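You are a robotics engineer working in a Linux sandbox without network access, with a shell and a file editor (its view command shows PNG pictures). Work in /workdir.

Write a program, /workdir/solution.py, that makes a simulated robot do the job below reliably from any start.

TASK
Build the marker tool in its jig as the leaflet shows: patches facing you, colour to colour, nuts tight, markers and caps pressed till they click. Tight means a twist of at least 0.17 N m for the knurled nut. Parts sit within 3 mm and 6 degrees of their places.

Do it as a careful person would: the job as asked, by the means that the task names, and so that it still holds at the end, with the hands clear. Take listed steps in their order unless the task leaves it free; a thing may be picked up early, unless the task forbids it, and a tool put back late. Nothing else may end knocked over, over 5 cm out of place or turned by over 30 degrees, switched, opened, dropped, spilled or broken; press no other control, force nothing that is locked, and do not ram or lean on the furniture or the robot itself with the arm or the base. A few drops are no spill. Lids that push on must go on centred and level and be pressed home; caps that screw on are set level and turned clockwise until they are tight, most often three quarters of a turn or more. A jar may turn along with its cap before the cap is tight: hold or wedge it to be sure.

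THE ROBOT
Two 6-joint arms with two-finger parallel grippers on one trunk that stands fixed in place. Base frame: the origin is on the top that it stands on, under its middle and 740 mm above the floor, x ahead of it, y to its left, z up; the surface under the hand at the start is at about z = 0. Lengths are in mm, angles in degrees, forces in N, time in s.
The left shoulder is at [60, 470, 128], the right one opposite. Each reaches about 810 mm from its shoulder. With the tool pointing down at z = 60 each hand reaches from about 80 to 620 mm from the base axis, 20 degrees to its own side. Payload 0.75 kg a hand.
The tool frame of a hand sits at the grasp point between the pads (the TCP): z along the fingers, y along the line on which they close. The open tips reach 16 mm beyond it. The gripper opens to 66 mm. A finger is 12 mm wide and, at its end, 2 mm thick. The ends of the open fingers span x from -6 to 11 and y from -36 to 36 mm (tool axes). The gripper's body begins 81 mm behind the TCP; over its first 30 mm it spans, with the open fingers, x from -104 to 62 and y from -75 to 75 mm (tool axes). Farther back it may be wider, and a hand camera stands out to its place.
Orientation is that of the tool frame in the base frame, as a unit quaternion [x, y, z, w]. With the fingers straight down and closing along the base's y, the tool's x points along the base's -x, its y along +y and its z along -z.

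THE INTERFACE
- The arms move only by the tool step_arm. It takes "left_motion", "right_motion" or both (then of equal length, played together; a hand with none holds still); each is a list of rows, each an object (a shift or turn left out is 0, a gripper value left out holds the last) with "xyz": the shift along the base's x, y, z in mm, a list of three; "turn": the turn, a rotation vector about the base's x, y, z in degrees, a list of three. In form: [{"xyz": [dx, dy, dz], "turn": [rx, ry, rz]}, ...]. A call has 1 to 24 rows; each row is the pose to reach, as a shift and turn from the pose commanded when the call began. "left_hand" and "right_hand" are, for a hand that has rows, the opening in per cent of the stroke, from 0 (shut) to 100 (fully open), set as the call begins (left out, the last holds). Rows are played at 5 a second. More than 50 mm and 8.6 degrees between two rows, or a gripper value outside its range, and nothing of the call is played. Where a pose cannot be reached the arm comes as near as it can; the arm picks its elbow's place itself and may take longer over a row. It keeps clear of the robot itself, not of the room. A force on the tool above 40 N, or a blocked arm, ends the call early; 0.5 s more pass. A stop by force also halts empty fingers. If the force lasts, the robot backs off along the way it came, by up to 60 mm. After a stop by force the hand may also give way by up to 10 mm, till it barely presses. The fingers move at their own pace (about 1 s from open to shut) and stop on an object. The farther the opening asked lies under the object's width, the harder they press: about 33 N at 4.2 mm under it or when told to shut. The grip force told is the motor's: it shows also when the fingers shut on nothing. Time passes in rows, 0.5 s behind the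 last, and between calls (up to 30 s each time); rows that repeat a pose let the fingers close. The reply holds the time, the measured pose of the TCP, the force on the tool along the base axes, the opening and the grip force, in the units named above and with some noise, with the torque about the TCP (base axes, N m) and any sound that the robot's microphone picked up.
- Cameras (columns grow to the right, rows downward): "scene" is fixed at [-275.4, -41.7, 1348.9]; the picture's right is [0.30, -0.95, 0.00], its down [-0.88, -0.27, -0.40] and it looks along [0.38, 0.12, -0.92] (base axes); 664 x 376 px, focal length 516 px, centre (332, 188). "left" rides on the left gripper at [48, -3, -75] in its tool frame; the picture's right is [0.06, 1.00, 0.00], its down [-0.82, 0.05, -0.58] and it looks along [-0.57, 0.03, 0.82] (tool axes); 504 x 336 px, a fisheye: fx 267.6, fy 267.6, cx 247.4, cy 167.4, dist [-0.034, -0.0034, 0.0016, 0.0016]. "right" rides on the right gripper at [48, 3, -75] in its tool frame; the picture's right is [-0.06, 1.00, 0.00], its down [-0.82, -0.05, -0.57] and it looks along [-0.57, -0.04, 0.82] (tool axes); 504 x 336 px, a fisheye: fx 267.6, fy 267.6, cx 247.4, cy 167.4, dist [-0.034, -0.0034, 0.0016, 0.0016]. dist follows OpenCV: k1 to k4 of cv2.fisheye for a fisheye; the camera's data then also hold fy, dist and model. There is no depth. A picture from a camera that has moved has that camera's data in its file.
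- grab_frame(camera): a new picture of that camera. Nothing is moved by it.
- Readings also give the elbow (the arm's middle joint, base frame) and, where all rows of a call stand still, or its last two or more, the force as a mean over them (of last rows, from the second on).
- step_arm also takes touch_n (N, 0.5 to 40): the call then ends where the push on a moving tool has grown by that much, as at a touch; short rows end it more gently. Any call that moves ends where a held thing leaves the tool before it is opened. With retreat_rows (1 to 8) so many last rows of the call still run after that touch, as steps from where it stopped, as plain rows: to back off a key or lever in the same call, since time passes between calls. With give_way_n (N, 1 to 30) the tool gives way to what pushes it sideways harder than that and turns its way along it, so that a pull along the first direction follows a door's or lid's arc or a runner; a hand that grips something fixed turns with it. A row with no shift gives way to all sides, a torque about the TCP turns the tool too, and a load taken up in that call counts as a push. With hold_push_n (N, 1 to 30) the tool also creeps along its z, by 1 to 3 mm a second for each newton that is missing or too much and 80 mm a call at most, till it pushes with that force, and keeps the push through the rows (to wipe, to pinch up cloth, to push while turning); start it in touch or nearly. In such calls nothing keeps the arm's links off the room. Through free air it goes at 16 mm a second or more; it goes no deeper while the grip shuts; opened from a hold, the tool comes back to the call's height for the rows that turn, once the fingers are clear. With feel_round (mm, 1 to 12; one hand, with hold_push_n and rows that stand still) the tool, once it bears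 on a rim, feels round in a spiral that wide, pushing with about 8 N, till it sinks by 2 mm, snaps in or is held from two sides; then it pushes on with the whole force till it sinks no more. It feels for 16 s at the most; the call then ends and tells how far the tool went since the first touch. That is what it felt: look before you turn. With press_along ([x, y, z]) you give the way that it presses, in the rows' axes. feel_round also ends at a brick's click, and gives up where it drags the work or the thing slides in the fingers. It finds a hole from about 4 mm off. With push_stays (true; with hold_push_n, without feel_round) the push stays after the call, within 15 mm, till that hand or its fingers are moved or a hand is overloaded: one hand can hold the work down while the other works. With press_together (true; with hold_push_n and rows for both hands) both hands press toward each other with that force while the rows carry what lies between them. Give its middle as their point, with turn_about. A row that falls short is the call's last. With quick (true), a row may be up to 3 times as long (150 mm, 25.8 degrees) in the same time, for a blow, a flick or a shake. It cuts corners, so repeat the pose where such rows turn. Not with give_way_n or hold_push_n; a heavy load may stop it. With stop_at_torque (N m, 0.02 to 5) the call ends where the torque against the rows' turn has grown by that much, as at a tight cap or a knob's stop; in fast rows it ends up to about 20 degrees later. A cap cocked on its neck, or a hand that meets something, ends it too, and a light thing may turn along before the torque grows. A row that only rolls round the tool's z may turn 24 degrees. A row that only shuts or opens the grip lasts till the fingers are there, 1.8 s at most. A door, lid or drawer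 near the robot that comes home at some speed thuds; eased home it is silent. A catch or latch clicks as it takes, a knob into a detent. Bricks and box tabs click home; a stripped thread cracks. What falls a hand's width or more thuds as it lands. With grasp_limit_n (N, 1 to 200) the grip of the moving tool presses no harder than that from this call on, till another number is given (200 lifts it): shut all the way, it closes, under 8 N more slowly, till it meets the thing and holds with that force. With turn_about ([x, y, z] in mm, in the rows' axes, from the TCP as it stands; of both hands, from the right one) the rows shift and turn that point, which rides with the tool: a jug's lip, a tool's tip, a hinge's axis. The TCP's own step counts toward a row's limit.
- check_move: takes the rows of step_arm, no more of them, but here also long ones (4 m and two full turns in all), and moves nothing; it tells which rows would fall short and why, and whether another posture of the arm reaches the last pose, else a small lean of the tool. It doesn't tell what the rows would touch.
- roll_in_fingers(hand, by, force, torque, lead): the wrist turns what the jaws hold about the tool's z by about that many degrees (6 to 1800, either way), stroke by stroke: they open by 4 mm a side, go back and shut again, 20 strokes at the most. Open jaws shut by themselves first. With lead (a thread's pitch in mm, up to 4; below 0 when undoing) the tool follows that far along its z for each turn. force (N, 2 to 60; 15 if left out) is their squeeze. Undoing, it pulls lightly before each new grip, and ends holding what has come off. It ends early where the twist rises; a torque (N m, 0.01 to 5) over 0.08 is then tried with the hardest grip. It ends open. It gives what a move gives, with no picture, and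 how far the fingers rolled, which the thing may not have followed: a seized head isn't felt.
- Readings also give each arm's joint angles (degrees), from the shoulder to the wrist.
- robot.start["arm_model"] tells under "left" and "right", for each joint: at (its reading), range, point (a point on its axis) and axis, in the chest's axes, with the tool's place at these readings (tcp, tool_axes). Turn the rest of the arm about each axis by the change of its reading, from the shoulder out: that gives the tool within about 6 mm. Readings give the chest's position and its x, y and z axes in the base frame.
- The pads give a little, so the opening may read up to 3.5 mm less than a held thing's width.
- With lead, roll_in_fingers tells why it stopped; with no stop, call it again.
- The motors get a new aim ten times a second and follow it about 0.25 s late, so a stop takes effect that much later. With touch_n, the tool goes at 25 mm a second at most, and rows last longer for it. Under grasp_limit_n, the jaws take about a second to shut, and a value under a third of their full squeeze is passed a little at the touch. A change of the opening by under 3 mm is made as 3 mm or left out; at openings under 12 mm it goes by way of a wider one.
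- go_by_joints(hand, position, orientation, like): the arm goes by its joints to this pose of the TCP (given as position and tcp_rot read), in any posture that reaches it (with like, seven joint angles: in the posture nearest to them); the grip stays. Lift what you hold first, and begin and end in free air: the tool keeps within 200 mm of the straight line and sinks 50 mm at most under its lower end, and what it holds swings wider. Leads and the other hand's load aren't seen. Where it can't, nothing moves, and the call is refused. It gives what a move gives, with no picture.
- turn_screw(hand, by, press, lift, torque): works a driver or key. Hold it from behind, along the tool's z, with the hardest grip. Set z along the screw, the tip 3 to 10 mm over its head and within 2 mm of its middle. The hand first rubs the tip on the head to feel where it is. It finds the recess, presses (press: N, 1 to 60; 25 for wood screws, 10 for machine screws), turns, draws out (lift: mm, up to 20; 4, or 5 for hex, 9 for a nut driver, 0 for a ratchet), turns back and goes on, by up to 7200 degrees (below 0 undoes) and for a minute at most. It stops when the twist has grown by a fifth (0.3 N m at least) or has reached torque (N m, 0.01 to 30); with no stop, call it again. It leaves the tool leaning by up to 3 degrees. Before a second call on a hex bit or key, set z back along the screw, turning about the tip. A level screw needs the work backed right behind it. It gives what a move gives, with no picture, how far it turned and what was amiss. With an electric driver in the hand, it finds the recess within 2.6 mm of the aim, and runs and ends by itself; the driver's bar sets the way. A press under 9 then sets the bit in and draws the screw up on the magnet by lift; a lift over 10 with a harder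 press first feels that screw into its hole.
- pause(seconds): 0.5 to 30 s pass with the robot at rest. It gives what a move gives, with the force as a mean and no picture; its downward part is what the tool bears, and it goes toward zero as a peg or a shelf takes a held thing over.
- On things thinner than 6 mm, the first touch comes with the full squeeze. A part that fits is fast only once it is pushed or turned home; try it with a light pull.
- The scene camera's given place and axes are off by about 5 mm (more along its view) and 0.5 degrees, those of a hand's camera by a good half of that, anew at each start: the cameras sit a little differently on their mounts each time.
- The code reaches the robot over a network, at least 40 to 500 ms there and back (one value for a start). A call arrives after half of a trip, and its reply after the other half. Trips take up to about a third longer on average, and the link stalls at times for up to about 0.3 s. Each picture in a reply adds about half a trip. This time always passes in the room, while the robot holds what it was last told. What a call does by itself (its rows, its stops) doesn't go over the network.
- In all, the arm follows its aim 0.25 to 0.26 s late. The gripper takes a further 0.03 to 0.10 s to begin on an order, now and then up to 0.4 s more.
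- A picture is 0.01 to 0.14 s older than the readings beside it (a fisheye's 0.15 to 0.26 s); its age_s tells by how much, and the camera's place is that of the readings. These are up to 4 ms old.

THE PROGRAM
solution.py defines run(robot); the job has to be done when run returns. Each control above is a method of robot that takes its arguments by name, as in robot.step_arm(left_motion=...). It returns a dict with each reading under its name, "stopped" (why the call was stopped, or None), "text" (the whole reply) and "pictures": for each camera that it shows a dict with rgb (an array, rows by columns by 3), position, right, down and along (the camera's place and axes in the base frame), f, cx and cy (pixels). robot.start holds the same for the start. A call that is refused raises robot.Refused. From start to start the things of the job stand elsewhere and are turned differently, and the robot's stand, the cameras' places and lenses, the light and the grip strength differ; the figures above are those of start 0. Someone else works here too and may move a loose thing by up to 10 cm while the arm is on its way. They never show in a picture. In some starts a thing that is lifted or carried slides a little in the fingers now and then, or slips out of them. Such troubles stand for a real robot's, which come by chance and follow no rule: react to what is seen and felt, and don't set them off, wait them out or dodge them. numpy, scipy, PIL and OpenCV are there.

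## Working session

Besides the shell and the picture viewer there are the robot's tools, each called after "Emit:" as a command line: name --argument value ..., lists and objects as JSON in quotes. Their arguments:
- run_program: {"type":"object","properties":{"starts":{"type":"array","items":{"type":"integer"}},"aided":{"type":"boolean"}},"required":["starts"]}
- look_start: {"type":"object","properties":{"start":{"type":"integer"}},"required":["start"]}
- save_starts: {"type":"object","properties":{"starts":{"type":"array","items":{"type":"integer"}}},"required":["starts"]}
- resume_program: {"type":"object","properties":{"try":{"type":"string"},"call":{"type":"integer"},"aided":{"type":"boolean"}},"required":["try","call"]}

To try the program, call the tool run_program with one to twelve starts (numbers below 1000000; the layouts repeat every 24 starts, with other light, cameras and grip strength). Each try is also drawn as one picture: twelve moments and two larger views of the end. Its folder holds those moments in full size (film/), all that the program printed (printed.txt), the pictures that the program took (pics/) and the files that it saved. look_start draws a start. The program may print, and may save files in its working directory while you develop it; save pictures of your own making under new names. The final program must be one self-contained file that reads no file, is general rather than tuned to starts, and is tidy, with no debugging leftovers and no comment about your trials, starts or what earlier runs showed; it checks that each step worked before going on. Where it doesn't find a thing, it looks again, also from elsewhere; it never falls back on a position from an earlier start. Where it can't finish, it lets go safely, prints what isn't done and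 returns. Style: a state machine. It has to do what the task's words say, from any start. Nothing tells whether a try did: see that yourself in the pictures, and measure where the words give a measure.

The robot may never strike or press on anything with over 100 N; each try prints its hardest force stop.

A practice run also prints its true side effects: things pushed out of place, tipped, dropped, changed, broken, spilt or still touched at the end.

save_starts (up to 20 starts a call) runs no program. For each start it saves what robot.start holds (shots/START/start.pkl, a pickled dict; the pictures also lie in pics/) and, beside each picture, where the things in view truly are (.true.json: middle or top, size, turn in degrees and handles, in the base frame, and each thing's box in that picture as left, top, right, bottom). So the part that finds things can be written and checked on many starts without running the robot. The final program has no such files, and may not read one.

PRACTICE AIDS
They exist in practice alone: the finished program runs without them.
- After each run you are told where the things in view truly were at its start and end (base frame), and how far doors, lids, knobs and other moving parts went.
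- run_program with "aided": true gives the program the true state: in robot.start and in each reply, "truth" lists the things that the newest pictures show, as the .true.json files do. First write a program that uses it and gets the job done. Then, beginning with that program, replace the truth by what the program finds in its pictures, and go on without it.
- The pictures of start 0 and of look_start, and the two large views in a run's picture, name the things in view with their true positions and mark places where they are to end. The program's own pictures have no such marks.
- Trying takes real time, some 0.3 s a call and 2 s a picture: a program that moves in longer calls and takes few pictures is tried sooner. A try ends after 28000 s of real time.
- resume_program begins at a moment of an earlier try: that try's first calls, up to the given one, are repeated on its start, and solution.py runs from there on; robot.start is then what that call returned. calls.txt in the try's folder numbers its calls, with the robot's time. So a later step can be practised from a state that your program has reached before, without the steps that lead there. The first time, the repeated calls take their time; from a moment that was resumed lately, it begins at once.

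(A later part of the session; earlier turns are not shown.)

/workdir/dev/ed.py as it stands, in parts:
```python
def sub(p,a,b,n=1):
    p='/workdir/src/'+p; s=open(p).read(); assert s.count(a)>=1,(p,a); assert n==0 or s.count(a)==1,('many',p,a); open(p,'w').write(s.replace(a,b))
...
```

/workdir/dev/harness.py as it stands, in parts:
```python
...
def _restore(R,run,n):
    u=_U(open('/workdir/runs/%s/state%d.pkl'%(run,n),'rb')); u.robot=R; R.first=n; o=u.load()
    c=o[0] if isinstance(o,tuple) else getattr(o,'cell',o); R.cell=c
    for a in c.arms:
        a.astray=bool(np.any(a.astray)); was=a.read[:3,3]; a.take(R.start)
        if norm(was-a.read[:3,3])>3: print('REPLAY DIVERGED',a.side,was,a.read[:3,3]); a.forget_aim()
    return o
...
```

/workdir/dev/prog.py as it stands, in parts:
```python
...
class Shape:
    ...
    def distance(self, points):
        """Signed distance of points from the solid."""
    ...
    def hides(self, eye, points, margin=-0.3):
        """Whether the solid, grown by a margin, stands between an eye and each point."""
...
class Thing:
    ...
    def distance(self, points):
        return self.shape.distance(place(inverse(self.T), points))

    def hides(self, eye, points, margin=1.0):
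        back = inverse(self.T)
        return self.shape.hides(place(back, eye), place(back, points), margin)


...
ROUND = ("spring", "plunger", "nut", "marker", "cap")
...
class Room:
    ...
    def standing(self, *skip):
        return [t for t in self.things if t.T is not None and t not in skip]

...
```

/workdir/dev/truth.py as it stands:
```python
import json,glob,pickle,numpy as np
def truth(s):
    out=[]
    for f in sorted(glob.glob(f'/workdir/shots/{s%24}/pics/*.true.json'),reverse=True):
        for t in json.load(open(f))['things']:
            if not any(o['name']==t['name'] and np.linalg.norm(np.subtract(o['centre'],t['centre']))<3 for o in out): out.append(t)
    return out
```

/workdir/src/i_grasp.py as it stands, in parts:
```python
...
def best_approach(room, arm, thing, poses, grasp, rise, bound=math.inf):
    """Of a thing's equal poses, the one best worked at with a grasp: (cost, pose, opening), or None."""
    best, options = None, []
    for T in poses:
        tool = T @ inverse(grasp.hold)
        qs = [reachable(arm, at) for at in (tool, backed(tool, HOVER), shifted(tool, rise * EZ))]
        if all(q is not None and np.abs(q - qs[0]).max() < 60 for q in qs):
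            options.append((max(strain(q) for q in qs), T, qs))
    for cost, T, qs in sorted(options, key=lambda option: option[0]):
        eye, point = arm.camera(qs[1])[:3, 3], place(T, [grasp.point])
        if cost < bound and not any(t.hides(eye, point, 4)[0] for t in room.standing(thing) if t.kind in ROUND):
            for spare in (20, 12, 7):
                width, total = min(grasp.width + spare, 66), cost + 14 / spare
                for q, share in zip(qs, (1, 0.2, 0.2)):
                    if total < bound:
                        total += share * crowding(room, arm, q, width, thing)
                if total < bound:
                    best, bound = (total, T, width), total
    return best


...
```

```bash
cd /workdir; cat src/m_job.py; cat dev/harness.py dev/x9.py dev/x7.py dev/dry.py dev/why.py dev/ed.py dev/build.py
```

```text
# ------------------------------------------------------------------- the job

# For each kind: its height in the housing when let go, how far above that it enters, and its carrying height.
FITS = {"housing": (0, 10, 90), "spring": (64.5, 15.5, 45), "plunger": (46.5, 33.5, 65), "plate": (80, 18, 50),
        "nut": (90, 8, 40), "marker": (56, 40, 65), "cap": (142, 36, 60)}
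FASTENED = ("nut", "marker", "cap")
MOST_TROUBLES = 9


class Step:
    """A part, and where along the housing it belongs."""

    def __init__(self, part, x=0.0):
        self.part, self.x = part, x
        self.done = self.let_in = self.lost = False
        self.troubles, self.put_off, self.blanks = 0, 0, []


class Job:
    """The state machine. Each state is a method that returns the next one."""

    def __init__(self, robot):
        self.cell = cell = Cell(robot)
        self.room = cell.room
        coloured = lambda kind: [Step(cell.add(kind, None, colour), x) for colour, x in zip(COLOURS, BORES)][::-1]
        self.steps = ([Step(cell.add("housing", None))] + [Step(cell.add("spring", None), x) for x in BORES]
                      + coloured("plunger") + [Step(cell.add("plate", None))]
                      + [Step(cell.add("nut", None), x) for x in STUDS] + coloured("marker") + coloured("cap"))
        self.step, self.housing = self.steps[0], self.steps[0].part
        self.hand = self.trouble = None
        self.aside = False

    def run(self, state=None):
        state = state or self.survey
        for _ in range(60 * len(self.steps)):
            try:
                state = state()
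            except (Trouble, self.cell.robot.Refused) as trouble:
                print(f"trouble: {trouble}")
                self.trouble, state = trouble, self.recover
            if state is None:
                break
        undone = [str(step.part) for step in self.steps if not step.done]
        print("not done: " + ", ".join(undone) if undone else "the marker tool is built")

    @property
    def part(self):
        return self.step.part

    @property
    def goal(self):
        frame = self.housing.T if self.steps[0].done else self.cell.jig.T @ pose(SEAT * EZ)
        return frame @ pose((self.step.x, 0, FITS[self.part.kind][0]))

    @property
    def anchor(self):
        """The thing that takes the part."""
        if self.part is self.housing:
            return self.cell.jig
        kind = {"nut": "plate", "marker": "plunger", "cap": "marker"}.get(self.part.kind, "housing")
        return next(s.part for s in self.steps if s.part.kind == kind and s.part.colour in (None, self.part.colour))

    def survey(self):
        parts = [step.part for step in self.steps]
        self.cell.survey()
        self.cell.detect(parts, self.cell.views)
        print([str(s.part) for s in self.steps if s.part.T is None])  # DEV
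        self.cell.fill_rack([part for part in parts if part.kind == "marker"])
        return self.choose

    def choose(self):
        self.hand = None
        _keep(self.cell.robot, self, str(self.step and self.step.part))  # DEV
        pending = [step for step in self.steps if not step.done]
        if not pending:
            return self.finish
        pending.sort(key=lambda step: (list(FITS).index(step.part.kind), step.put_off))
        unseen = [step for step in pending if step.part.T is None and step.troubles < 2]
        in_the_way = [step for step in pending[1:] if pending[0].part is self.housing and self.on_jig(step.part)]
        self.step = (unseen + in_the_way + pending)[0]
        self.aside = self.step is not pending[0]
        if _STOP(self): return None  # DEV
        return self.search if self.step.lost or self.part.T is None else self.inspect

    def is_at_goal(self, aside, above):
        """Whether the part stands within some way of its place's axis, and no more than some way above it."""
        off = self.part.T[:3, 3] - self.goal[:3, 3]
        return not self.aside and norm(off[:2]) < aside and -10 < off[2] < above and not is_lying(self.part.T)

    def on_jig(self, part):
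        return part.T is not None and np.all(np.abs(place(inverse(self.cell.jig.T), part.middle)[:2]) < (105, 50))

    def search(self):
        """Looks for the part round where it was last seen, then all over the bench for all that is missing."""
        cell, part, step = self.cell, self.part, self.step
        if part.T is not None:
            x, y, _ = point = part.middle * (1, 1, 0)
            out = azimuth(point - cell.arm_for(point).shoulder)
            views = cell.look_at(point, out + np.array([-80, -25, 25, 80]), 230, self.room.things)
            cell.detect([part], views, (x - 140, x + 140, y - 140, y + 140), step.blanks)
        if part.T is None:
            missing = [s.part for s in self.steps if not s.done and s.part.T is None]
            cell.detect(missing, cell.comb(), blanks=step.blanks)
        if part.T is None:
            raise Trouble(f"the {part} was not found")
        print("  found", part, part.middle)  # DEV
        step.lost = False
        return self.choose

    def inspect(self):
        """Looks closely at a spring, which shows faintly, and at the ends of a part that lies."""
        part = self.part
        if part.kind == "spring":
            point = np.r_[part.middle[:2], support(self.room.standing(), part.middle[:2])]
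            out = azimuth(point - self.cell.arm_for(point).shoulder)
            views = self.cell.look_at(part.middle, (out - 50, out + 50), skip=[part], slant=22)
            found, sure = best_reading(views, ("spring",), None, self.room.standing(part), point)
            print("  inspect", part, found.middle, is_lying(found.T), len(views), round(sure, 2))  # DEV
            if sure < 0.4:
                self.step.blanks.append(part.middle)
                raise Lost("there is no spring where one was thought to be")
            part.T = found.T
        elif is_lying(part.T):
            views = [view for z, look in ((0, 0), (2 * part.shape.middle[2], 180)) for view in
                     self.cell.look_at(place(part.T, z * EZ), [azimuth(part.axis) + look], skip=[part], slant=22)]
            T, sure = refit(part, views, self.room.standing(part))
            if sure < 0.4:
                raise Lost(f"the {part} is not where it was")
            part.T = T
            print("  inspect", part, len(views), round(sure, 2), open_end_lead(part, views, self.room.standing(part)))  # DEV
            if part.kind != "marker" and open_end_lead(part, views, self.room.standing(part)) < 0:
                part.T = end_for_end(part)
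        return self.plan

    def plan(self):
        """Plans to bring the part to its place or, failing that, to where the left arm can get at it."""
        cell, part, rise = self.cell, self.part, FITS[self.part.kind][2]
        plan = None if self.aside else plan_fit(self.room, cell.left, part, self.goal, rise)
        peers = [step for step in self.steps if step.part.kind == part.kind and not step.done]
        if plan is None and part.kind == "marker" and not self.aside and self.step.put_off < len(peers) - 1:
            self.step.put_off += 1
            return self.choose
        self.aside = plan is None
        for arm in sorted(cell.arms, key=lambda arm: norm(part.middle - arm.shoulder)):
            plan = plan or plan_aside(self.room, arm, cell.left, part, self.goal, rise)
        if plan is None:
            self.step.put_off += 1
            raise Trouble(f"there is no way to take the {part}")
        print(part, plan.arm.side, "aside" * self.aside, "cost %.1f lean %.0f" % (plan.cost, angle_between(plan.grasp.hold[:3, 2], -EZ)), plan.opening, plan.release)  # DEV
        self.hand = Hand(cell, part, plan)
        return self.pick

    def pick(self):
        self.hand.pick()
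        if self.part.kind in FASTENED and self.is_at_goal(3, 7):
            self.hand.resume()
            return self.screw if self.part.kind == "nut" else self.press
        self.hand.lift()
        return self.set_aside if self.aside else self.fit

    def set_aside(self):
        self.hand.set_down()
        return self.choose

    def fit(self):
        hand, kind = self.hand, self.part.kind
        _, entry, rise = FITS[kind]
        hand.carry(rise)
        hand.align(entry, self.anchor, (0, 0, 65 * (kind == "housing")))
        if _STOP(self, "aligned"): return None  # DEV
        if kind == "housing":
            hand.sink(3)
            hand.sink(-3)
        elif kind == "nut":
            hand.sink(4.5, 3)
            return self.screw
        else:
            hand.insert(entry, 4 * (kind in FASTENED))
        return self.press if kind in FASTENED else self.let_go

    def press(self):
        if not self.hand.press():
            self.hand.release()
            raise Trouble(f"the {self.part} did not click")
        return self.let_go

    def screw(self):
        self.hand.screw()
        return self.let_go

    def let_go(self):
        self.step.let_in = True
        self.hand.release()
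        return self.check

    def check(self):
        """Makes sure by sight that the part is in its place."""
        cell, part, step = self.cell, self.part, self.step
        self.hand = None
        if part.kind == "spring":
            return self.check_spring
        goal, others = self.goal, self.room.standing(part)
        part.T = max(spins_of(part, goal), key=lambda T: np.trace(T[:3, :3].T @ part.T[:3, :3]))
        views = [] if part is self.housing else [cell.picture(cell.left)]
        for looks in ((-50, 50), (-90, 0)) if part is self.housing else ((), (-50, 50)):
            views += cell.look_at(part.middle + 10 * EZ, looks, 170, self.room.things, 22)
            T, share = seated_pose(part, views, others)
            print("  check", twist_between(part.T, T), round(share, 2))  # DEV
            seated = norm(T[:3, 3] - goal[:3, 3]) < 3 and angle_between(T[:3, 2], goal[:3, 2]) < 4
            if share > 0.3 and seated and (step.let_in or part.kind not in FASTENED):
                part.T, step.done = T if part is self.housing else part.T, True
                return self.choose
        step.let_in = False
        if share > 0.3:
            part.T = T
            raise Trouble(f"the {part} is not seated")
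        raise Lost(f"the {part} is not in its place")

    def check_spring(self):
        """Looks for the wire in the bore. In deep shade none shows; then it must have been let go inside."""
        cell, mouth = self.cell, self.housing.T @ pose((self.step.x, 0, HOUSING_TOP))
        seen = glints_in(mouth, cell.picture(cell.left))
        for look in (-60, 10, 80):
            seen = seen or any(glints_in(mouth, view) for view in cell.look_at(mouth[:3, 3], [look], 150, self.room.things, -12))
        print("  glints", seen)  # DEV
        if not seen and not self.step.let_in:
            raise Lost("the spring is not in its bore")
        self.part.T, self.step.done = None, True
        return self.choose

    def recover(self):
        """Gets the hand clear, and goes on from what it holds."""
        step, hand = self.step, self.hand
        step.troubles += 1
        if step.troubles > MOST_TROUBLES:
            return {1: self.give_up, 2: self.give_up, 3: self.finish}.get(step.troubles - MOST_TROUBLES)
        if self.cell.jig is None:
            return self.survey
        taken = hand is not None and hand.taken is not None
        if hand is not None and hand.withdraw(FITS[self.part.kind][2]):
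            return self.set_aside if self.aside else self.fit
        if taken and self.is_at_goal(30, 90):
            return self.check
        step.lost = taken or isinstance(self.trouble, Lost)
        if step.lost and self.part.T is not None:
            self.part.T = shifted(self.part.T, (10 - place(self.part.T, self.part.shape.rims)[:, 2].min()) * EZ)
        return self.choose

    def give_up(self):
        """Puts back a part that is still in the hand."""
        hand = self.hand
        if hand is not None and hand.withdraw(FITS[self.part.kind][2]):
            hand.goal = hand.plan.source
            hand.set_down()
        return self.finish

    def finish(self):
        for arm in self.cell.arms:
            self.cell.park(arm)
        return None


def run(robot):
    Job(robot).run()


# ---- development harness
import pickle as _pk, time as _tm, threading as _th, os as _os, sys as _sys, faulthandler as _fh, traceback as _tb, io as _io
np.set_printoptions(suppress=True,precision=2,linewidth=170)
class _Rec:
    def __init__(s,robot):
        s._r=robot; s.start=robot.start; s.Refused=robot.Refused; s.log=[]; s.truth=robot.start.get('truth'); s.first=0; s.cell=None; s.time=0
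    def __getattr__(s,name):
        if name.startswith('_'): raise AttributeError(name)
        def f(**k):
            r=getattr(s._r,name)(**k); s.truth=r.get('truth',s.truth); s.time=r.get('time_s',s.time); d=dict(r)
            if s.cell is not None: d['_arms']=[dict(aim_q=a.aim_q.copy(),fix=a.fix.copy(),hold=a.hold,load=str(a.load)) for a in s.cell.arms]
            s.log.append((name,k,d)); return r
        return f
    def save(s):
        _pk.dump(dict(start=s.start,log=s.log,first=s.first),open('log.pkl','wb'))
class _P(_pk.Pickler):
    def persistent_id(s,o):
        if isinstance(o,_Rec): return 'robot'
        if isinstance(o,Shape):
            for k,v in SHAPES.items():
                if v is o: return 'shape:'+k
        if isinstance(o,dict) and any(isinstance(k,tuple) or k in('open','chroma') for k in o) and all(isinstance(v,(np.ndarray,tuple)) for v in o.values()): return 'cache'
        if isinstance(o,type) and o.__module__==Thing.__module__: return 'class:'+o.__name__
class _U(_pk.Unpickler):
    def persistent_load(s,k):
        return s.robot if k=='robot' else {} if k=='cache' else SHAPES[k[6:]] if k.startswith('shape:') else globals()[k[6:]]
def _keep(R,obj,note=''):
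    n=R.first+len(R.log); _P(open('state%d.pkl'%n,'wb')).dump(obj); print('[%d t=%.0f] %s'%(n,R.time,note))
def _restore(R,run,n):
    u=_U(open('/workdir/runs/%s/state%d.pkl'%(run,n),'rb')); u.robot=R; R.first=n; o=u.load()
    c=o[0] if isinstance(o,tuple) else getattr(o,'cell',o); R.cell=c
    for a in c.arms:
        a.astray=bool(np.any(a.astray)); was=a.read[:3,3]; a.take(R.start)
        if norm(was-a.read[:3,3])>3: print('REPLAY DIVERGED',a.side,was,a.read[:3,3]); a.forget_aim()
    return o
_run0=run
def run(robot):
    R=_Rec(robot); t0=_tm.time()
    def dog():
        _tm.sleep(_LIMIT); print('WATCHDOG'); _sys.stdout.flush(); _fh.dump_traceback(); R.save(); _os._exit(3)
    _th.Thread(target=dog,daemon=True).start()
    try: _run0(R)
    except Exception: print(_tb.format_exc()[-1500:])
    finally:
        R.save(); print('real %.0f s cpu %.0f s'%(_tm.time()-t0,_tm.process_time()))
_LIMIT=1700
def _STOP(job,where=None): return job.step.troubles>2
def run(robot):
    job=Job(robot); robot.cell=job.cell; job.run()
_LIMIT=900
def _STOP(job,where=None):
    if where=='aligned': _keep(job.cell.robot,job,'aligned')
    return job.step.troubles>0 or (where is None and job.part.colour!='teal')
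def run(robot):
    job=_restore(robot,'038_start26',572); c=job.cell
    job.part.T=end_for_end(job.part)
    job.aside=False
    job.run(job.plan)
from off import *
from truth import truth
import io,contextlib
prog._keep=lambda *a:None; prog._STOP=lambda *a:False
JIGS=pickle.load(open('/workdir/dev/jigs.pkl','rb'))
def make(n,flip=0):
    S=pickle.load(open(f'/workdir/shots/{n}/start.pkl','rb')); job=Job(types.SimpleNamespace(start=S)); c=job.cell; room=c.room; TR=truth(n)
    c.jig=c.add('jig',JIGS[n] if n!=2 else flat_pose(270,215,0,-90)); bench=c.jig.T@flat_pose(0,0,0,90); room.wall=place(bench,(0,436,0))[1]
    c.add("other kit", bench, shape=Shape([(-60, 215, -900, -405, 0, 100), (250, 420, -900, -535, 0, 260)]))
    room.things.append(Thing("leaflet", Shape([(0, 160, -216, 216, 0, 305), (-12, 0, -216, 216, -14, 8)]), bench@pose((248,0,0),about(1,30))))
    of=lambda name:[t for t in TR if t['name']==name]
    M=np.array([of(k+' marker')[0]['centre'] for k in COLOURS]); M=M[np.argsort(-M[:,1])]; c.add('marker rack',flat_pose(*M[:,:2].mean(0),0,azimuth(M[2]-M[0])))
    p=of('retaining plate')[0]; c.add('plate rack',flat_pose(*p['centre'][:2],0,wrap(p['yaw']+90,180)-90))
    names={'housing':'tool housing','plate':'retaining plate','spring':'coil spring','nut':'knurled nut','cap':'marker cap'}
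    for s in job.steps:
        P=s.part; L=of(((P.colour+' ') if P.colour else '')+names.get(P.kind,P.kind))
        if not L: s.done=True; continue
        t=L[0]; TR.remove(t); x,y,z=t['centre']
        if t['tilt']>45: P.T=lying_pose(P.shape,np.array([x,y,0.]),t['yaw']+(90 if t['foot_top_z'][1]-t['foot_top_z'][0]>18 and P.kind=='cap' else 0)+180*flip); P.T[2,3]=max(z,7.6)
        else: P.T=flat_pose(x,y,max(t['foot_top_z'][0],0),t['yaw'])
    return job
AX=90
def dry(n,flip=0):
    job=make(n,flip); c=job.cell; out=[]; t0=time.time(); log=[]
    for a in c.arms: a.q=reachable(a,pose(PARK[a.side],tool_turn(0)))
    for k in range(40):
        if job.choose()==job.finish: break
        P=job.part; at=P.middle.round().astype(int).tolist()
        try:
            with contextlib.redirect_stdout(io.StringIO()): nxt=job.plan()
        except Trouble:
            out.append(f'FAIL {P} {at} {"lying %.0f"%azimuth(P.axis) if is_lying(P.T) else ""}'); job.step.done=True; P.T=job.goal if P.kind!='spring' else None
            if P.kind=='housing': P.T=c.jig.T@pose(SEAT*EZ)
            continue
        if nxt==job.choose: out.append(f'putoff {P}'); continue
        pl=job.hand.plan; arm=pl.arm; H=pl.grasp.hold; tool=pl.source@inverse(H); note=''
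        q=reachable(arm,backed(tool,HOVER))
        if c.room.way(arm,q,pl.opening) is None: note+=' NOWAY1'
        arm.q=reachable(arm,shifted(tool,GRIPS[P.kind][3]*EZ)); arm.load=P; arm.hold=H; P.T=arm.T@H
        q=reachable(arm,shifted(pl.target,(50 if job.aside else FITS[P.kind][2])*EZ)@inverse(H))
        if c.room.way(arm,q,pl.grasp.width) is None: note+=' NOWAY2'
        arm.load=None; P.T=pl.target; arm.q=reachable(arm,backed(pl.target@inverse(H),HOVER))
        if arm is c.right: arm.q=reachable(arm,pose(PARK['right'],tool_turn(0)))
        lean=angle_between(H[:3,2],-EZ); log.append((P.kind,job.aside,pl))
        if job.aside or note or pl.cost>15: out.append(f'{P}{at} {arm.side[0]}{">aside" if job.aside else ""}{"(end)" if pl.grasp.width>GRIPS[P.kind][0] else ""} c{pl.cost:.0f} l{lean:.0f}{note}')
        if not job.aside:
            job.step.done=True
            if P.kind=='spring': P.T=None
    print(n,flip,'%.0fs'%(time.time()-t0),'; '.join(out),flush=True); return log
if __name__=='__main__':
    for a in sys.argv[1:]:
        for flip in (0,1): dry(int(a),flip)
from dry import *
from collections import Counter
def why(job,P,arm,target=None,ferry=True,show=6):
    room=job.room; C=Counter(); best=[]
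    for g in grasps_of(P,ferry):
        for T in sources_of(P):
            tool=T@inverse(g.hold); qs=[reachable(arm,at) for at in (tool,backed(tool,HOVER),shifted(tool,40*EZ))]
            if any(q is None for q in qs): C['reach']+=1; continue
            w=min(g.width+7,66); worst=[]
            for q in qs:
                balls=body_balls(arm,q,w); f=balls[:,3]==0; floor=support(room.standing(),balls[:,:2]); worst.append(((balls[:,2]-floor).min()+1,'floor')); balls[:,2]=np.maximum(balls[:,2],floor+3)
                for t in room.standing(P):
                    d=t.distance(balls[:,:3])-balls[:,3]; worst+=[(d[f].min()-0.8,'finger '+str(t)),(d[~f].min()-3,'body '+str(t))]
                worst+=[(guard_gap(arm,q,w)-3,'guard'),((balls[~f,2]-balls[~f,3]).min()-3,'body table')]
            m=min(worst); C[m[1] if m[0]<0 else 'ok']+=1; best.append((round(m[0],1),m[1],'tilt %.0f'%angle_between(tool[:3,2],-EZ),'w%.0f'%g.width,qs[0].round()))
    print(P,P.middle,arm.side,dict(C)); 
    for b in sorted(best,key=lambda b:-b[0])[:show]: print('    ',*b)
if __name__=='__main__':
  for n,k,side in ((12,15,1),(13,14,0),(13,14,1),(14,None,0),(16,None,0)):
    job=make(n); P=job.steps[k].part if k else min((s.part for s in job.steps[1:4]),key=lambda p:norm(p.middle-LEFT_SHOULDER))
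    if n==12:
        for s in job.steps[10:13]: s.part.T=None
    print(n); why(job,P,job.cell.arms[side],show=4)
def sub(p,a,b,n=1):
    p='/workdir/src/'+p; s=open(p).read(); assert s.count(a)>=1,(p,a); assert n==0 or s.count(a)==1,('many',p,a); open(p,'w').write(s.replace(a,b))
def between(p,a,b,new):
    p='/workdir/src/'+p; s=open(p).read(); i=s.index(a); j=s.index(b,i+1) if b else len(s); open(p,'w').write(s[:i]+new+s[j:])
import sys,glob
src=''.join(open(f).read() for f in sorted(glob.glob('/workdir/src/*.py')))
extra=''.join(open('/workdir/dev/'+f).read() for f in sys.argv[1:])
open('/workdir/solution.py','w').write(src+'\n'+extra+open('/workdir/dev/harness.py').read())
compile(open('/workdir/solution.py').read(),'s','exec')
```

```bash
cd /workdir; nproc; free -g | head -2; ls runs/042_start54/ | head -40; cat > dev/x10.py <<'E'
_LIMIT=900
def _STOP(job,where=None): return job.step.troubles>2
def run(robot):
    job=_restore(robot,'042_start54',459)
    for s in job.steps:
        s.put_off=0; s.let_in=getattr(s,'let_in',False)
    job.run(job.choose)
E
python3 dev/build.py x10.py; cd dev; (timeout 900 python3 dry.py 12 17 18 19 20 21 22 23 > /tmp/dry1.txt 2>&1 &) ; echo started
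```

```text
2
               total        used        free      shared  buff/cache   available
Mem:               3           0           3           0           0           3
calls.txt
film
film.png
log.pkl
pics
printed.txt
solution.py
state111.pkl
state140.pkl
state165.pkl
state169.pkl
state177.pkl
state204.pkl
state225.pkl
state245.pkl
state267.pkl
state286.pkl
state362.pkl
state435.pkl
state45.pkl
state459.pkl
state463.pkl
state472.pkl
state477.pkl
state486.pkl
state491.pkl
state85.pkl
started
```

Emit:
resume_program --try "042_start54" --call 459 --aided true

```text
start 54: the program ran to its end; ended at 1144 s after 132 calls; force stops 0; side effects: none; picture: runs/043_start54/film.png
truly, at the start (base frame, mm): tool housing middle [389.0, 203.0, 49.0], turned 162.0 degrees; retaining plate middle [346.0, 455.0, 21.0], turned -90.0 degrees; coil spring middle [457.0, 531.0, 15.0], turned 92.0 degrees; orange plunger middle [415.0, 63.0, 25.0], turned 130.0 degrees; coil spring middle [348.0, 305.0, 15.0], turned -84.0 degrees; purple plunger middle [506.0, 502.0, 25.0], turned -117.0 degrees; coil spring middle [148.0, 342.0, 15.0], turned -1.0 degrees; teal plunger middle [431.0, 430.0, 25.0], turned -66.0 degrees; orange marker middle [407.0, -69.0, 69.0], turned 104.0 degrees; orange marker cap middle [231.0, 2.0, 8.0], turned -98.0 degrees; purple marker middle [420.0, -120.0, 69.0], turned 104.0 degrees; purple marker cap middle [166.0, -76.0, 8.0], turned 23.0 degrees; teal marker middle [395.0, -19.0, 69.0], turned 104.0 degrees; teal marker cap middle [72.0, 124.0, 8.0], turned -125.0 degrees; knurled nut middle [174.0, 210.0, 8.0], turned -11.0 degrees; knurled nut middle [149.0, 99.0, 8.0], turned 35.0 degrees
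truly, at the end (base frame, mm): tool housing middle [270.0, 215.0, 59.0], turned -90.0 degrees; retaining plate middle [270.0, 215.0, 95.0], turned -90.0 degrees; orange plunger middle [270.0, 245.0, 81.0], turned -6.0 degrees; purple plunger middle [270.0, 215.0, 81.0], turned 162.0 degrees; orange marker middle [270.0, 245.0, 127.0], turned 105.0 degrees; orange marker cap middle [231.0, 2.0, 8.0], turned -98.0 degrees; purple marker middle [270.0, 215.0, 127.0], turned -16.0 degrees; purple marker cap middle [166.0, -76.0, 8.0], turned 23.0 degrees; teal marker middle [269.0, 185.0, 127.0], turned 105.0 degrees; teal marker cap middle [72.0, 124.0, 8.0], turned -125.0 degrees; knurled nut middle [270.0, 149.0, 108.0], turned 27.0 degrees; knurled nut middle [270.0, 281.0, 108.0], turned 27.0 degrees; marker stand middle [378.0, -76.0, 20.0], turned -76.0 degrees; contour slice middle [325.0, -206.0, 39.0], turned -88.0 degrees; thumb nut middle [235.0, -235.0, 8.0], turned 90.0 degrees; contour slice middle [325.0, -258.0, 33.0], turned -93.0 degrees
4  0.31  0.21 -0.06 -0.02 -0.2 ]
  sink -1 [ 0.17 -0.88 -0.02 -0.35  0.11 -0.11] [0.9 0.7 9.1] None
  press 10 [ 0.62 -0.92 -0.39 -0.26 -0.09  0.17] [-0.84  1.91 16.59] None
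  HEARD snap
  press 16 [ 0.28 -0.86 -1.57 -0.11 -0.06  0.33] [-0.31  2.03 22.24] None
  check [-1.03  0.13 -0.35 -0.28  0.67 -0.  ] 0.55
[509 t=884] purple marker
orange marker left  cost 6.2 lean 25 31.4 31.4
  pick orange marker [-0.23  1.08 -0.17 -0.3   0.43  0.09] 0.8
  pick orange marker [ 0.01 -0.09  0.16 -0.12 -0.07  0.04] 0.78
  grip 10.6 [-0.29 -0.35 -0.38 -0.04  0.12  0.23]
  hold [-0.41 -0.13  0.54  0.64 -0.04 -0.3 ] [0.53 0.53 0.37 0.41] 10.6
  hold [-0.24  0.03  0.51  0.5  -0.01 -0.24] [0.56 0.56 0.37 0.41] 10.6
  anchor [-0.98  0.7  -0.62  0.    0.    0.  ] 0.67
  hold [-0.16 -0.03  0.5   0.52  0.05 -0.24] [0.54 0.55 0.35 0.42] 10.6
  anchor [-0.51  0.65 -0.5   0.    0.    0.  ] 0.61
  aligned True [ 0.3  -0.13 43.12] [-0.04 -0.05  0.33]
  sink 33 [ 0.23  0.73 33.63  0.06 -0.13  0.14] [-1.5  0.   4.8] None
  sink 4 [ 0.25  0.57  4.52  0.01 -0.08 -0.07] [-0.3 -1.   4.9] None
  sink -1 [ 0.62 -0.19 -0.06 -0.15 -0.22  0.17] [0.3 0.4 7.5] None
  press 10 [ 0.8  -1.14 -0.68 -0.26 -0.33 -0.26] [-1.67  3.07 15.2 ] None
  HEARD snap
  press 16 [ 0.42 -0.7  -1.67 -0.06 -0.17 -0.11] [-2.15  1.95 18.26] None
  check [-0.37  0.38 -0.76 -0.22  0.36 -0.  ] 0.57
[536 t=922] orange marker
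  inspect teal cap 2 0.86 -0.22435065589812145
trouble: there is no way to take the teal cap
[541 t=935] teal cap
  inspect purple cap 2 0.8 0.08664779948260175
trouble: there is no way to take the purple cap
[547 t=960] purple cap
  inspect orange cap 2 0.78 -0.39694597061263415
trouble: there is no way to take the orange cap
[554 t=991] orange cap
  inspect teal cap 2 0.78 0.3337193909645577
trouble: there is no way to take the teal cap
[559 t=1009] teal cap
  inspect purple cap 2 1.03 0.1152619973818041
trouble: there is no way to take the purple cap
[565 t=1036] purple cap
  inspect orange cap 2 0.85 0.3450208525100268
trouble: there is no way to take the orange cap
[572 t=1063] orange cap
  inspect teal cap 2 0.88 0.3334093150823749
trouble: there is no way to take the teal cap
[578 t=1089] teal cap
  inspect purple cap 2 0.96 0.14380900768812155
trouble: there is no way to take the purple cap
[584 t=1115] purple cap
  inspect orange cap 2 0.91 0.2801526422855158
trouble: there is no way to take the orange cap
[591 t=1144] orange cap
not done: teal cap, purple cap, orange cap
real 266 s cpu 101 s
```

```bash
cd /workdir/dev; pkill -f dry.py; cat /tmp/dry1.txt; python3 - <<'E'
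from ed import *
sub('i_grasp.py','''        if cost < bound and not any(t.hides(eye, point, 4)[0] for t in room.standing(thing) if t.kind in ROUND):
''','''        screens = [t for t in room.standing(thing) if t.kind in ROUND and t.distance(point)[0] > 8]
        if cost < bound and not any(t.hides(eye, point, 4)[0] for t in screens):
''')
E
cd ..; sed -i "s/042_start54',459/043_start54',536/" dev/x10.py; python3 dev/build.py x10.py; cd dev;  (timeout 1200 python3 dry.py 12 17 18 19 20 21 22 23 > /tmp/dry1.txt 2>&1 &) 
```

```text
12 0 39s spring[228, 206, 25] l>aside c5 l12; FAIL plate [251, 372, 21] ; nut[430, -106, 10] r>aside c4 l0; nut[489, -152, 10] r>aside c4 l0; purple marker[326, -168, 70] l c16 l55; FAIL teal cap [117, -127, 8] lying 169; FAIL purple cap [417, 80, 8] lying 29; FAIL orange cap [298, -175, 16] lying -88
12 1 41s spring[228, 206, 25] l>aside c5 l12; FAIL plate [251, 372, 21] ; nut[430, -106, 10] r>aside c4 l0; nut[489, -152, 10] r>aside c4 l0; purple marker[326, -168, 70] l c16 l55; FAIL teal cap [117, -127, 8] lying -11; FAIL purple cap [417, 80, 8] lying -151; FAIL orange cap [298, -175, 16] lying 92
17 0 37s spring[236, 223, 25] l>aside c4 l0; spring[321, 592, 10] l c23 l45; FAIL plate [373, 469, 21] ; FAIL teal cap [363, 140, 8] lying 132; FAIL purple cap [394, -153, 8] lying 32; FAIL orange cap [113, 174, 8] lying -47
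17 1 34s spring[236, 223, 25] l>aside c4 l0; spring[321, 592, 10] l c23 l45; FAIL plate [373, 469, 21] ; FAIL teal cap [363, 140, 8] lying -48; FAIL purple cap [394, -153, 8] lying -148; FAIL orange cap [113, 174, 8] lying 133
18 0 45s spring[308, 319, 10] l c16 l55; FAIL plate [368, 437, 21] ; FAIL teal cap [245, 27, 8] lying -51; FAIL purple cap [172, 59, 8] lying 34; FAIL orange cap [267, -132, 8] lying 171
18 1 47s spring[308, 319, 10] l c16 l55; FAIL plate [368, 437, 21] ; FAIL teal cap [245, 27, 8] lying 129; FAIL purple cap [172, 59, 8] lying -146; FAIL orange cap [267, -132, 8] lying -9
19 0 57s spring[193, 495, 10] l>aside(end) c9 l90; FAIL plate [312, 497, 21] ; nut[229, -99, 10] r>aside c4 l0; FAIL teal cap [165, 100, 8] lying -32; FAIL purple cap [107, 155, 8] lying -159; FAIL orange cap [372, 76, 8] lying -20
19 1 52s spring[193, 495, 10] l>aside(end) c9 l90; FAIL plate [312, 497, 21] ; nut[229, -99, 10] r>aside c4 l0; FAIL teal cap [165, 100, 8] lying 148; FAIL purple cap [107, 155, 8] lying 21; FAIL orange cap [372, 76, 8] lying 160
20 0 49s FAIL spring [175, 538, 15] ; FAIL plate [278, 410, 21] ; nut[402, -121, 10] r>aside c5 l12; FAIL teal cap [135, 8, 8] lying 20; FAIL purple cap [401, 242, 8] lying -90; FAIL orange cap [77, -12, 8] lying -79
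20 1 44s FAIL spring [175, 538, 15] ; FAIL plate [278, 410, 21] ; nut[402, -121, 10] r>aside c5 l12; FAIL teal cap [135, 8, 8] lying -160; FAIL purple cap [401, 242, 8] lying 90; FAIL orange cap [77, -12, 8] lying 101
21 0 40s spring[154, 188, 10] l>aside(end) c7 l90; FAIL plate [296, 405, 21] ; nut[76, -57, 10] r>aside c6 l22; FAIL teal cap [264, -194, 8] lying 112; FAIL purple cap [98, 190, 8] lying -129; FAIL orange cap [362, 37, 8] lying -33
21 1 41s spring[154, 188, 10] l>aside(end) c7 l90; FAIL plate [296, 405, 21] ; nut[76, -57, 10] r>aside c6 l22; FAIL teal cap [264, -194, 8] lying -68; FAIL purple cap [98, 190, 8] lying 51; FAIL orange cap [362, 37, 8] lying 147
22 0 40s spring[252, 270, 25] l>aside c5 l12; teal cap[225, 137, 18] l>aside(end) c15 l90; FAIL plate [322, 403, 21] ; nut[191, -98, 10] r>aside c4 l0; FAIL teal cap [420, 440, 7] lying -90; FAIL purple cap [223, -48, 8] lying 41; FAIL orange cap [106, 143, 8] lying -136
22 1 34s spring[252, 270, 25] l>aside c5 l12; teal cap[225, 137, 18] l>aside(end) c16 l90; FAIL plate [322, 403, 21] ; nut[191, -98, 10] r>aside c4 l0; FAIL teal cap [420, 440, 7] lying -90; FAIL purple cap [223, -48, 8] lying -139; FAIL orange cap [106, 143, 8] lying 44
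23 0 31s FAIL plate [348, 437, 21] ; nut[54, -174, 10] r>aside c4 l12; FAIL teal cap [398, 232, 8] lying 21; FAIL purple cap [307, 48, 8] lying -60; FAIL orange cap [170, 18, 8] lying -68
23 1 36s FAIL plate [348, 437, 21] ; nut[54, -174, 10] r>aside c4 l12; FAIL teal cap [398, 232, 8] lying -159; FAIL purple cap [307, 48, 8] lying 120; FAIL orange cap [170, 18, 8] lying 112
```

Emit:
resume_program --try "043_start54" --call 536 --aided true

```text
start 54: the program ran to its end; ended at 1179 s after 147 calls; force stops 0; side effects: none; picture: runs/044_start54/film.png
truly, at the start (base frame, mm): tool housing middle [389.0, 203.0, 49.0], turned 162.0 degrees; retaining plate middle [346.0, 455.0, 21.0], turned -90.0 degrees; coil spring middle [457.0, 531.0, 15.0], turned 92.0 degrees; orange plunger middle [415.0, 63.0, 25.0], turned 130.0 degrees; coil spring middle [348.0, 305.0, 15.0], turned -84.0 degrees; purple plunger middle [506.0, 502.0, 25.0], turned -117.0 degrees; coil spring middle [148.0, 342.0, 15.0], turned -1.0 degrees; teal plunger middle [431.0, 430.0, 25.0], turned -66.0 degrees; orange marker middle [407.0, -69.0, 69.0], turned 104.0 degrees; orange marker cap middle [231.0, 2.0, 8.0], turned -98.0 degrees; purple marker middle [420.0, -120.0, 69.0], turned 104.0 degrees; purple marker cap middle [166.0, -76.0, 8.0], turned 23.0 degrees; teal marker middle [395.0, -19.0, 69.0], turned 104.0 degrees; teal marker cap middle [72.0, 124.0, 8.0], turned -125.0 degrees; knurled nut middle [174.0, 210.0, 8.0], turned -11.0 degrees; knurled nut middle [149.0, 99.0, 8.0], turned 35.0 degrees
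truly, at the end (base frame, mm): tool housing middle [270.0, 215.0, 59.0], turned -90.0 degrees; retaining plate middle [270.0, 215.0, 95.0], turned -90.0 degrees; orange plunger middle [270.0, 245.0, 81.0], turned -8.0 degrees; purple plunger middle [270.0, 215.0, 81.0], turned 158.0 degrees; teal plunger middle [269.0, 184.0, 81.0], turned -166.0 degrees; orange marker middle [270.0, 245.0, 127.0], turned 104.0 degrees; orange marker cap middle [270.0, 245.0, 175.0], turned 136.0 degrees; purple marker middle [270.0, 215.0, 127.0], turned -30.0 degrees; purple marker cap middle [270.0, 215.0, 175.0], turned 77.0 degrees; teal marker middle [269.0, 184.0, 127.0], turned 107.0 degrees; teal marker cap middle [269.0, 184.0, 175.0], turned -94.0 degrees; knurled nut middle [270.0, 149.0, 108.0], turned 27.0 degrees; knurled nut middle [270.0, 281.0, 108.0], turned 27.0 degrees; peg board middle [315.0, 455.0, 10.0], turned -90.0 degrees; clamp bar middle [368.0, -541.0, 8.0], turned -91.0 degrees; contour slice middle [325.0, -310.0, 31.0], turned -91.0 degrees
  0.28 -0.61 -0.18  0.88] [0.73 0.76 0.72 0.7 ] 14.4
  hold [ 0.09  1.01  0.29 -0.53 -0.17  0.76] [0.63 0.68 0.67 0.34] 14.4
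  anchor [ 0.89  0.42 -0.54  0.    0.    0.  ] 0.47
  hold [ 0.09  0.94  0.32 -0.47 -0.16  0.68] [0.59 0.64 0.63 0.37] 14.4
  anchor [ 1.04  0.52 -0.76  0.    0.    0.  ] 0.46
  aligned True [ 0.17 -0.09 38.63] [-0.08 -0.07  0.01]
  sink 29 [ 0.54 -0.28 29.18 -0.23 -0.23  0.12] [0.5 0.6 5.2] None
  sink 4 [ 0.01 -0.05  4.49 -0.04 -0.09 -0.11] [1.6 1.5 4.7] None
  sink -1 [ 0.02 -1.29  0.65 -0.33  0.02  0.18] [0.8 1.  6.4] None
  press 10 [ 0.1  -2.42  0.1  -0.74  0.24  0.28] [ 1.26  0.95 13.56] None
  HEARD snap
  press 16 [ 0.2  -3.25 -0.88 -0.9   0.44  0.27] [-0.35  1.61 16.83] None
  check [ 0.93 -0.19 -0.48 -0.21  0.22 -0.  ] 0.58
[623 t=1081] purple cap
  inspect orange cap 2 0.79 -0.2969593523152345
orange cap left aside cost 3.5 lean 90 35.2 35.2
  pick orange cap [ 0.46 -1.18 -2.66 -6.27  0.85 -0.73] 0.88
  pick orange cap [-0.02  0.84  2.4   4.72 -0.7   0.26] 0.93
  grip 14.4 [-0.57  0.84 -0.   -0.11 -0.21 -0.09]
  hold [ 0.01  0.38  0.04 -0.   -0.38 -0.23] [0.71 0.72 0.72 0.68] 14.4
  hold [-0.06  0.12  0.1  -0.   -0.33 -0.46] [0.67 0.67 0.68 0.64] 14.4
  sink -0.3 [ 0.44 -0.32  1.93 -0.05  0.12  0.05] [-0.4  0.5 11.6] None
[648 t=1122] orange cap
  inspect orange cap 2 0.79 0.3086077973842302
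orange cap left  cost 13.2 lean 55 35.2 35.2
  pick orange cap [ 0.23 -0.37  0.38 -1.35  0.01  0.3 ] 1.0
  pick orange cap [ 0.04  0.41 -0.11  0.83 -0.    0.02] 1.05
  grip 14.1 [-0.73  0.6  -0.6  -0.32  0.01  0.25]
  hold [-0.72  0.51  0.19 -0.04 -0.32  0.07] [0.76 0.79 0.74 0.74] 14.1
  hold [-0.67  0.45  0.24 -0.09 -0.3   0.14] [0.69 0.73 0.69 0.42] 14.1
  anchor [-0.61  0.12 -0.41  0.    0.    0.  ] 0.42
  hold [-0.67  0.44  0.24 -0.09 -0.32  0.14] [0.66 0.69 0.63 0.52] 14.1
  anchor [-0.68  0.4  -0.51  0.    0.    0.  ] 0.46
  aligned True [-0.14 -0.05 39.59] [-0.18 -0.02  0.02]
  sink 29 [-0.3  -0.09 28.9   0.04  0.05 -0.42] [ 0.1 -1.   4.9] None
  sink 4 [ 0.37 -0.29  4.2   0.1   0.12  0.2 ] [1.7 2.  3.7] None
  sink -1 [ 0.2   0.47  0.96  0.09  0.02 -0.01] [-1.2  1.   5.3] None
  press 10 [ 2.08  0.45  0.21 -0.31 -0.14  0.34] [-2.98 -0.64 11.77] None
  press 16 [ 2.23  0.91 -0.02 -0.41  0.11  0.5 ] [-3.73 -0.79 15.71] None
  HEARD snap
  press 22 [ 1.85  0.43 -1.02 -0.36  0.19  0.47] [-1.41  1.61 21.79] None
  check [-0.33  0.98 -0.13 -0.03 -0.01  0.  ] 0.64
[682 t=1175] orange cap
the marker tool is built
real 156 s cpu 14 s
```

View /workdir/runs/044_start54/film.png

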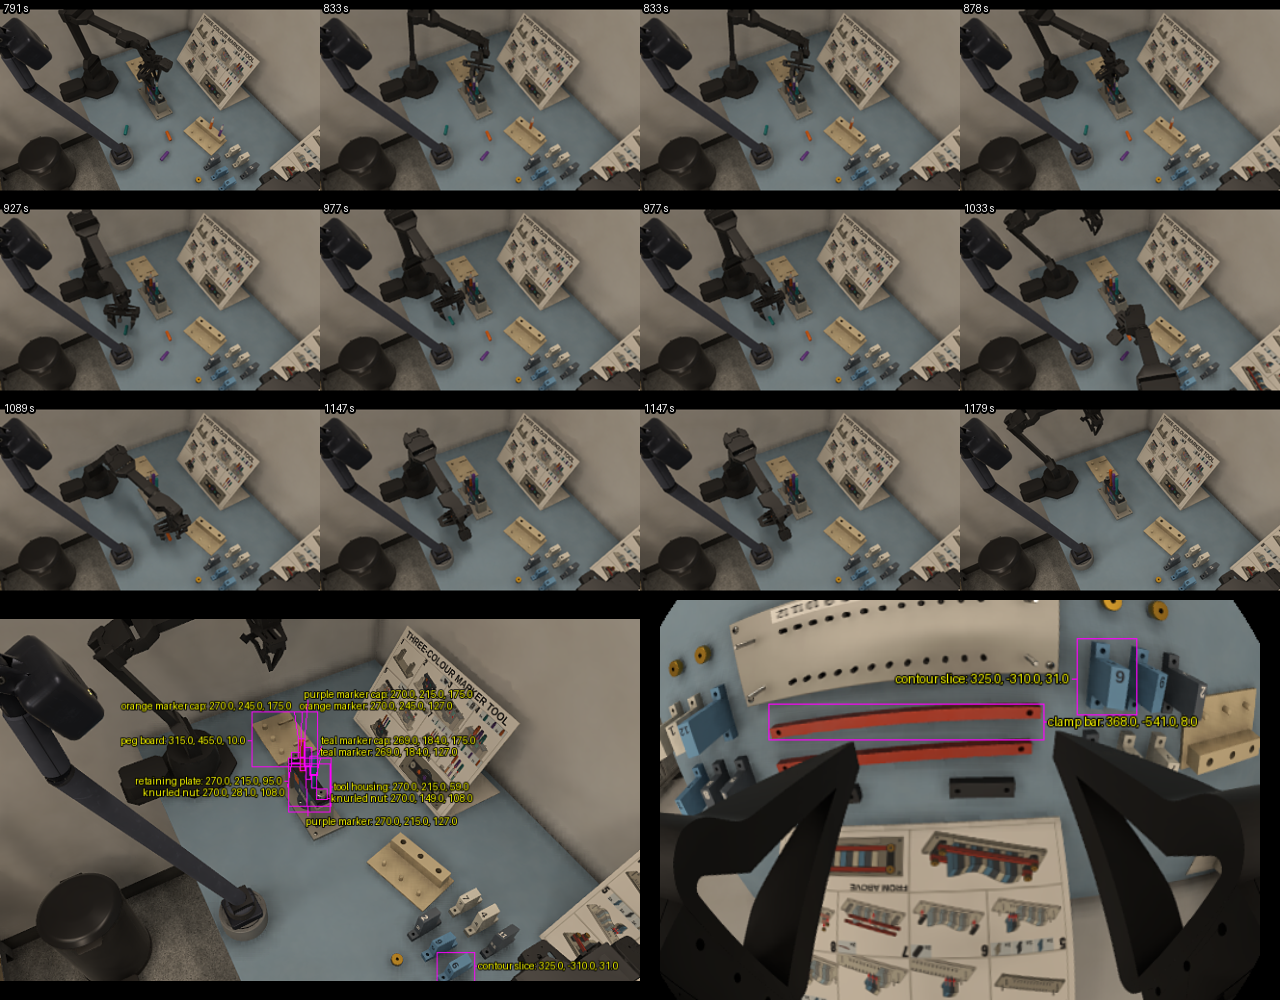

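```bash
cd /workdir; cat /tmp/dry1.txt; head -30 runs/044_start54/printed.txt
```

```text
12 0 27s spring[228, 206, 25] l>aside c5 l12; nut[430, -106, 10] r>aside c4 l0; nut[489, -152, 10] r>aside c4 l0; purple marker[326, -168, 70] l c16 l55; teal cap[117, -127, 8] r>aside c4 l90; teal cap[140, -20, 7] l c15 l45; purple cap[417, 80, 8] l>aside c4 l90; FAIL orange cap [298, -175, 16] lying -88
12 1 25s spring[228, 206, 25] l>aside c5 l12; nut[430, -106, 10] r>aside c4 l0; nut[489, -152, 10] r>aside c4 l0; purple marker[326, -168, 70] l c16 l55; teal cap[117, -127, 8] r>aside c4 l90; teal cap[140, -20, 7] l c15 l45; FAIL orange cap [298, -175, 16] lying 92
17 0 23s spring[236, 223, 25] l>aside c4 l0; spring[321, 592, 10] l c23 l45; teal cap[363, 140, 8] l>aside c5 l90; FAIL purple cap [394, -153, 8] lying 32
17 1 22s spring[236, 223, 25] l>aside c4 l0; spring[321, 592, 10] l c23 l45; FAIL purple cap [394, -153, 8] lying -148
18 0 25s spring[308, 319, 10] l c16 l55; teal cap[245, 27, 8] l>aside c4 l90; purple cap[172, 59, 8] l>aside c6 l78; orange cap[267, -132, 8] r>aside(end) c8 l90
18 1 22s spring[308, 319, 10] l c16 l55; teal cap[245, 27, 8] l c20 l65; purple cap[172, 59, 8] l>aside c5 l90; orange cap[267, -132, 8] r>aside(end) c7 l90
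19 0 25s spring[193, 495, 10] l>aside(end) c9 l90; nut[229, -99, 10] r>aside c4 l0; teal cap[165, 100, 8] l>aside c5 l90; purple cap[107, 155, 8] l c17 l65; orange cap[372, 76, 8] l>aside c4 l90
19 1 22s spring[193, 495, 10] l>aside(end) c9 l90; nut[229, -99, 10] r>aside c4 l0; purple cap[107, 155, 8] l c20 l65; orange cap[372, 76, 8] l c20 l65
20 0 29s FAIL spring [175, 538, 15] ; nut[402, -121, 10] r>aside c5 l12; teal cap[135, 8, 8] l c21 l65; orange cap[77, -12, 8] r>aside(end) c18 l90; orange cap[140, -20, 7] l c16 l65
20 1 31s FAIL spring [175, 538, 15] ; nut[402, -121, 10] r>aside c5 l12; teal cap[135, 8, 8] l>aside c5 l90; orange cap[77, -12, 8] r>aside(end) c12 l90; orange cap[140, -20, 7] l c16 l65
21 0 25s spring[154, 188, 10] l>aside(end) c7 l90; nut[76, -57, 10] r>aside c6 l22; teal cap[264, -194, 8] r>aside c13 l78; teal cap[140, -20, 7] l c15 l45; purple cap[98, 190, 8] l c20 l65; orange cap[362, 37, 8] l>aside c4 l90
[536 t=0] orange marker
  inspect teal cap 2 0.85 -0.22889015472487526
teal cap left aside cost 6.3 lean 105 35.2 35.2
  pick teal cap [-0.96 -0.16 -1.05 -2.27  1.56 -0.2 ] 1.13
  pick teal cap [ 0.25  0.11  0.47  0.23 -0.17 -0.21] 1.04
  grip 14.4 [-0.46  0.19  0.46 -0.38 -0.07 -0.16]
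  hold [ 0.    0.73 -0.52  0.08 -0.7  -0.32] [0.78 0.81 0.8  0.79] 14.4
  hold [-0.05  0.74 -0.48  0.07 -0.75 -0.29] [0.75 0.77 0.77 0.76] 14.4
  sink -0.3 [ 0.36 -0.72  1.82 -0.26  0.07  0.25] [-0.2  4.2 14.5] None
[558 t=962] teal cap
  inspect teal cap 2 0.81 0.33297928191728116
teal cap left  cost 13.0 lean 55 35.2 35.2
  pick teal cap [ 0.38  0.41  0.18  0.28 -0.    0.47] 1.08
  pick teal cap [ 0.07 -0.17  0.22  0.52  0.    0.11] 1.09
  grip 14.1 [-0.32  0.21  0.02 -0.13  0.01  0.05]
  hold [-0.95  0.53 -0.14 -0.09 -0.35  0.14] [0.77 0.81 0.74 0.72] 14.1
  hold [-0.95  0.69  0.02 -0.21 -0.43  0.3 ] [0.82 0.85 0.82 0.39] 14.1
  anchor [0. 0. 0. 0. 0. 0.] 0.24
  hold [-0.93  0.69 -0.   -0.21 -0.39  0.31] [0.77 0.8  0.78 0.39] 14.1
  anchor [0. 0. 0. 0. 0. 0.] 0.28
  aligned True [-0.33  0.03 39.89] [ 0.04  0.11 -0.05]
  sink 29 [ 0.03 -0.76 29.13  0.03  0.12 -0.11] [-0.5 -1.8  4.5] None
  sink 4 [ 5.31  0.83 17.6  -0.17 -1.85 -0.2 ] [-1.1 -4.3 22.6] None
  sink -1 [ 2.97  0.4   7.09 -0.2  -1.07 -0.19] [ 0.5 -0.7  9. ] None
  press 10 [ 1.98  0.59 -0.15  0.55 -0.59 -0.18] [ 0.73  1.18 13.49] None
  HEARD snap
  press 16 [ 1.9   0.26 -3.6   1.16 -0.62 -0.29] [ 0.72  0.01 15.68] None
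  check [-0.94 -0.2  -1.26 -0.04  0.14 -0.  ] 0.7
[590 t=1019] teal cap
  inspect purple cap 2 1.02 0.1155134769512386
```

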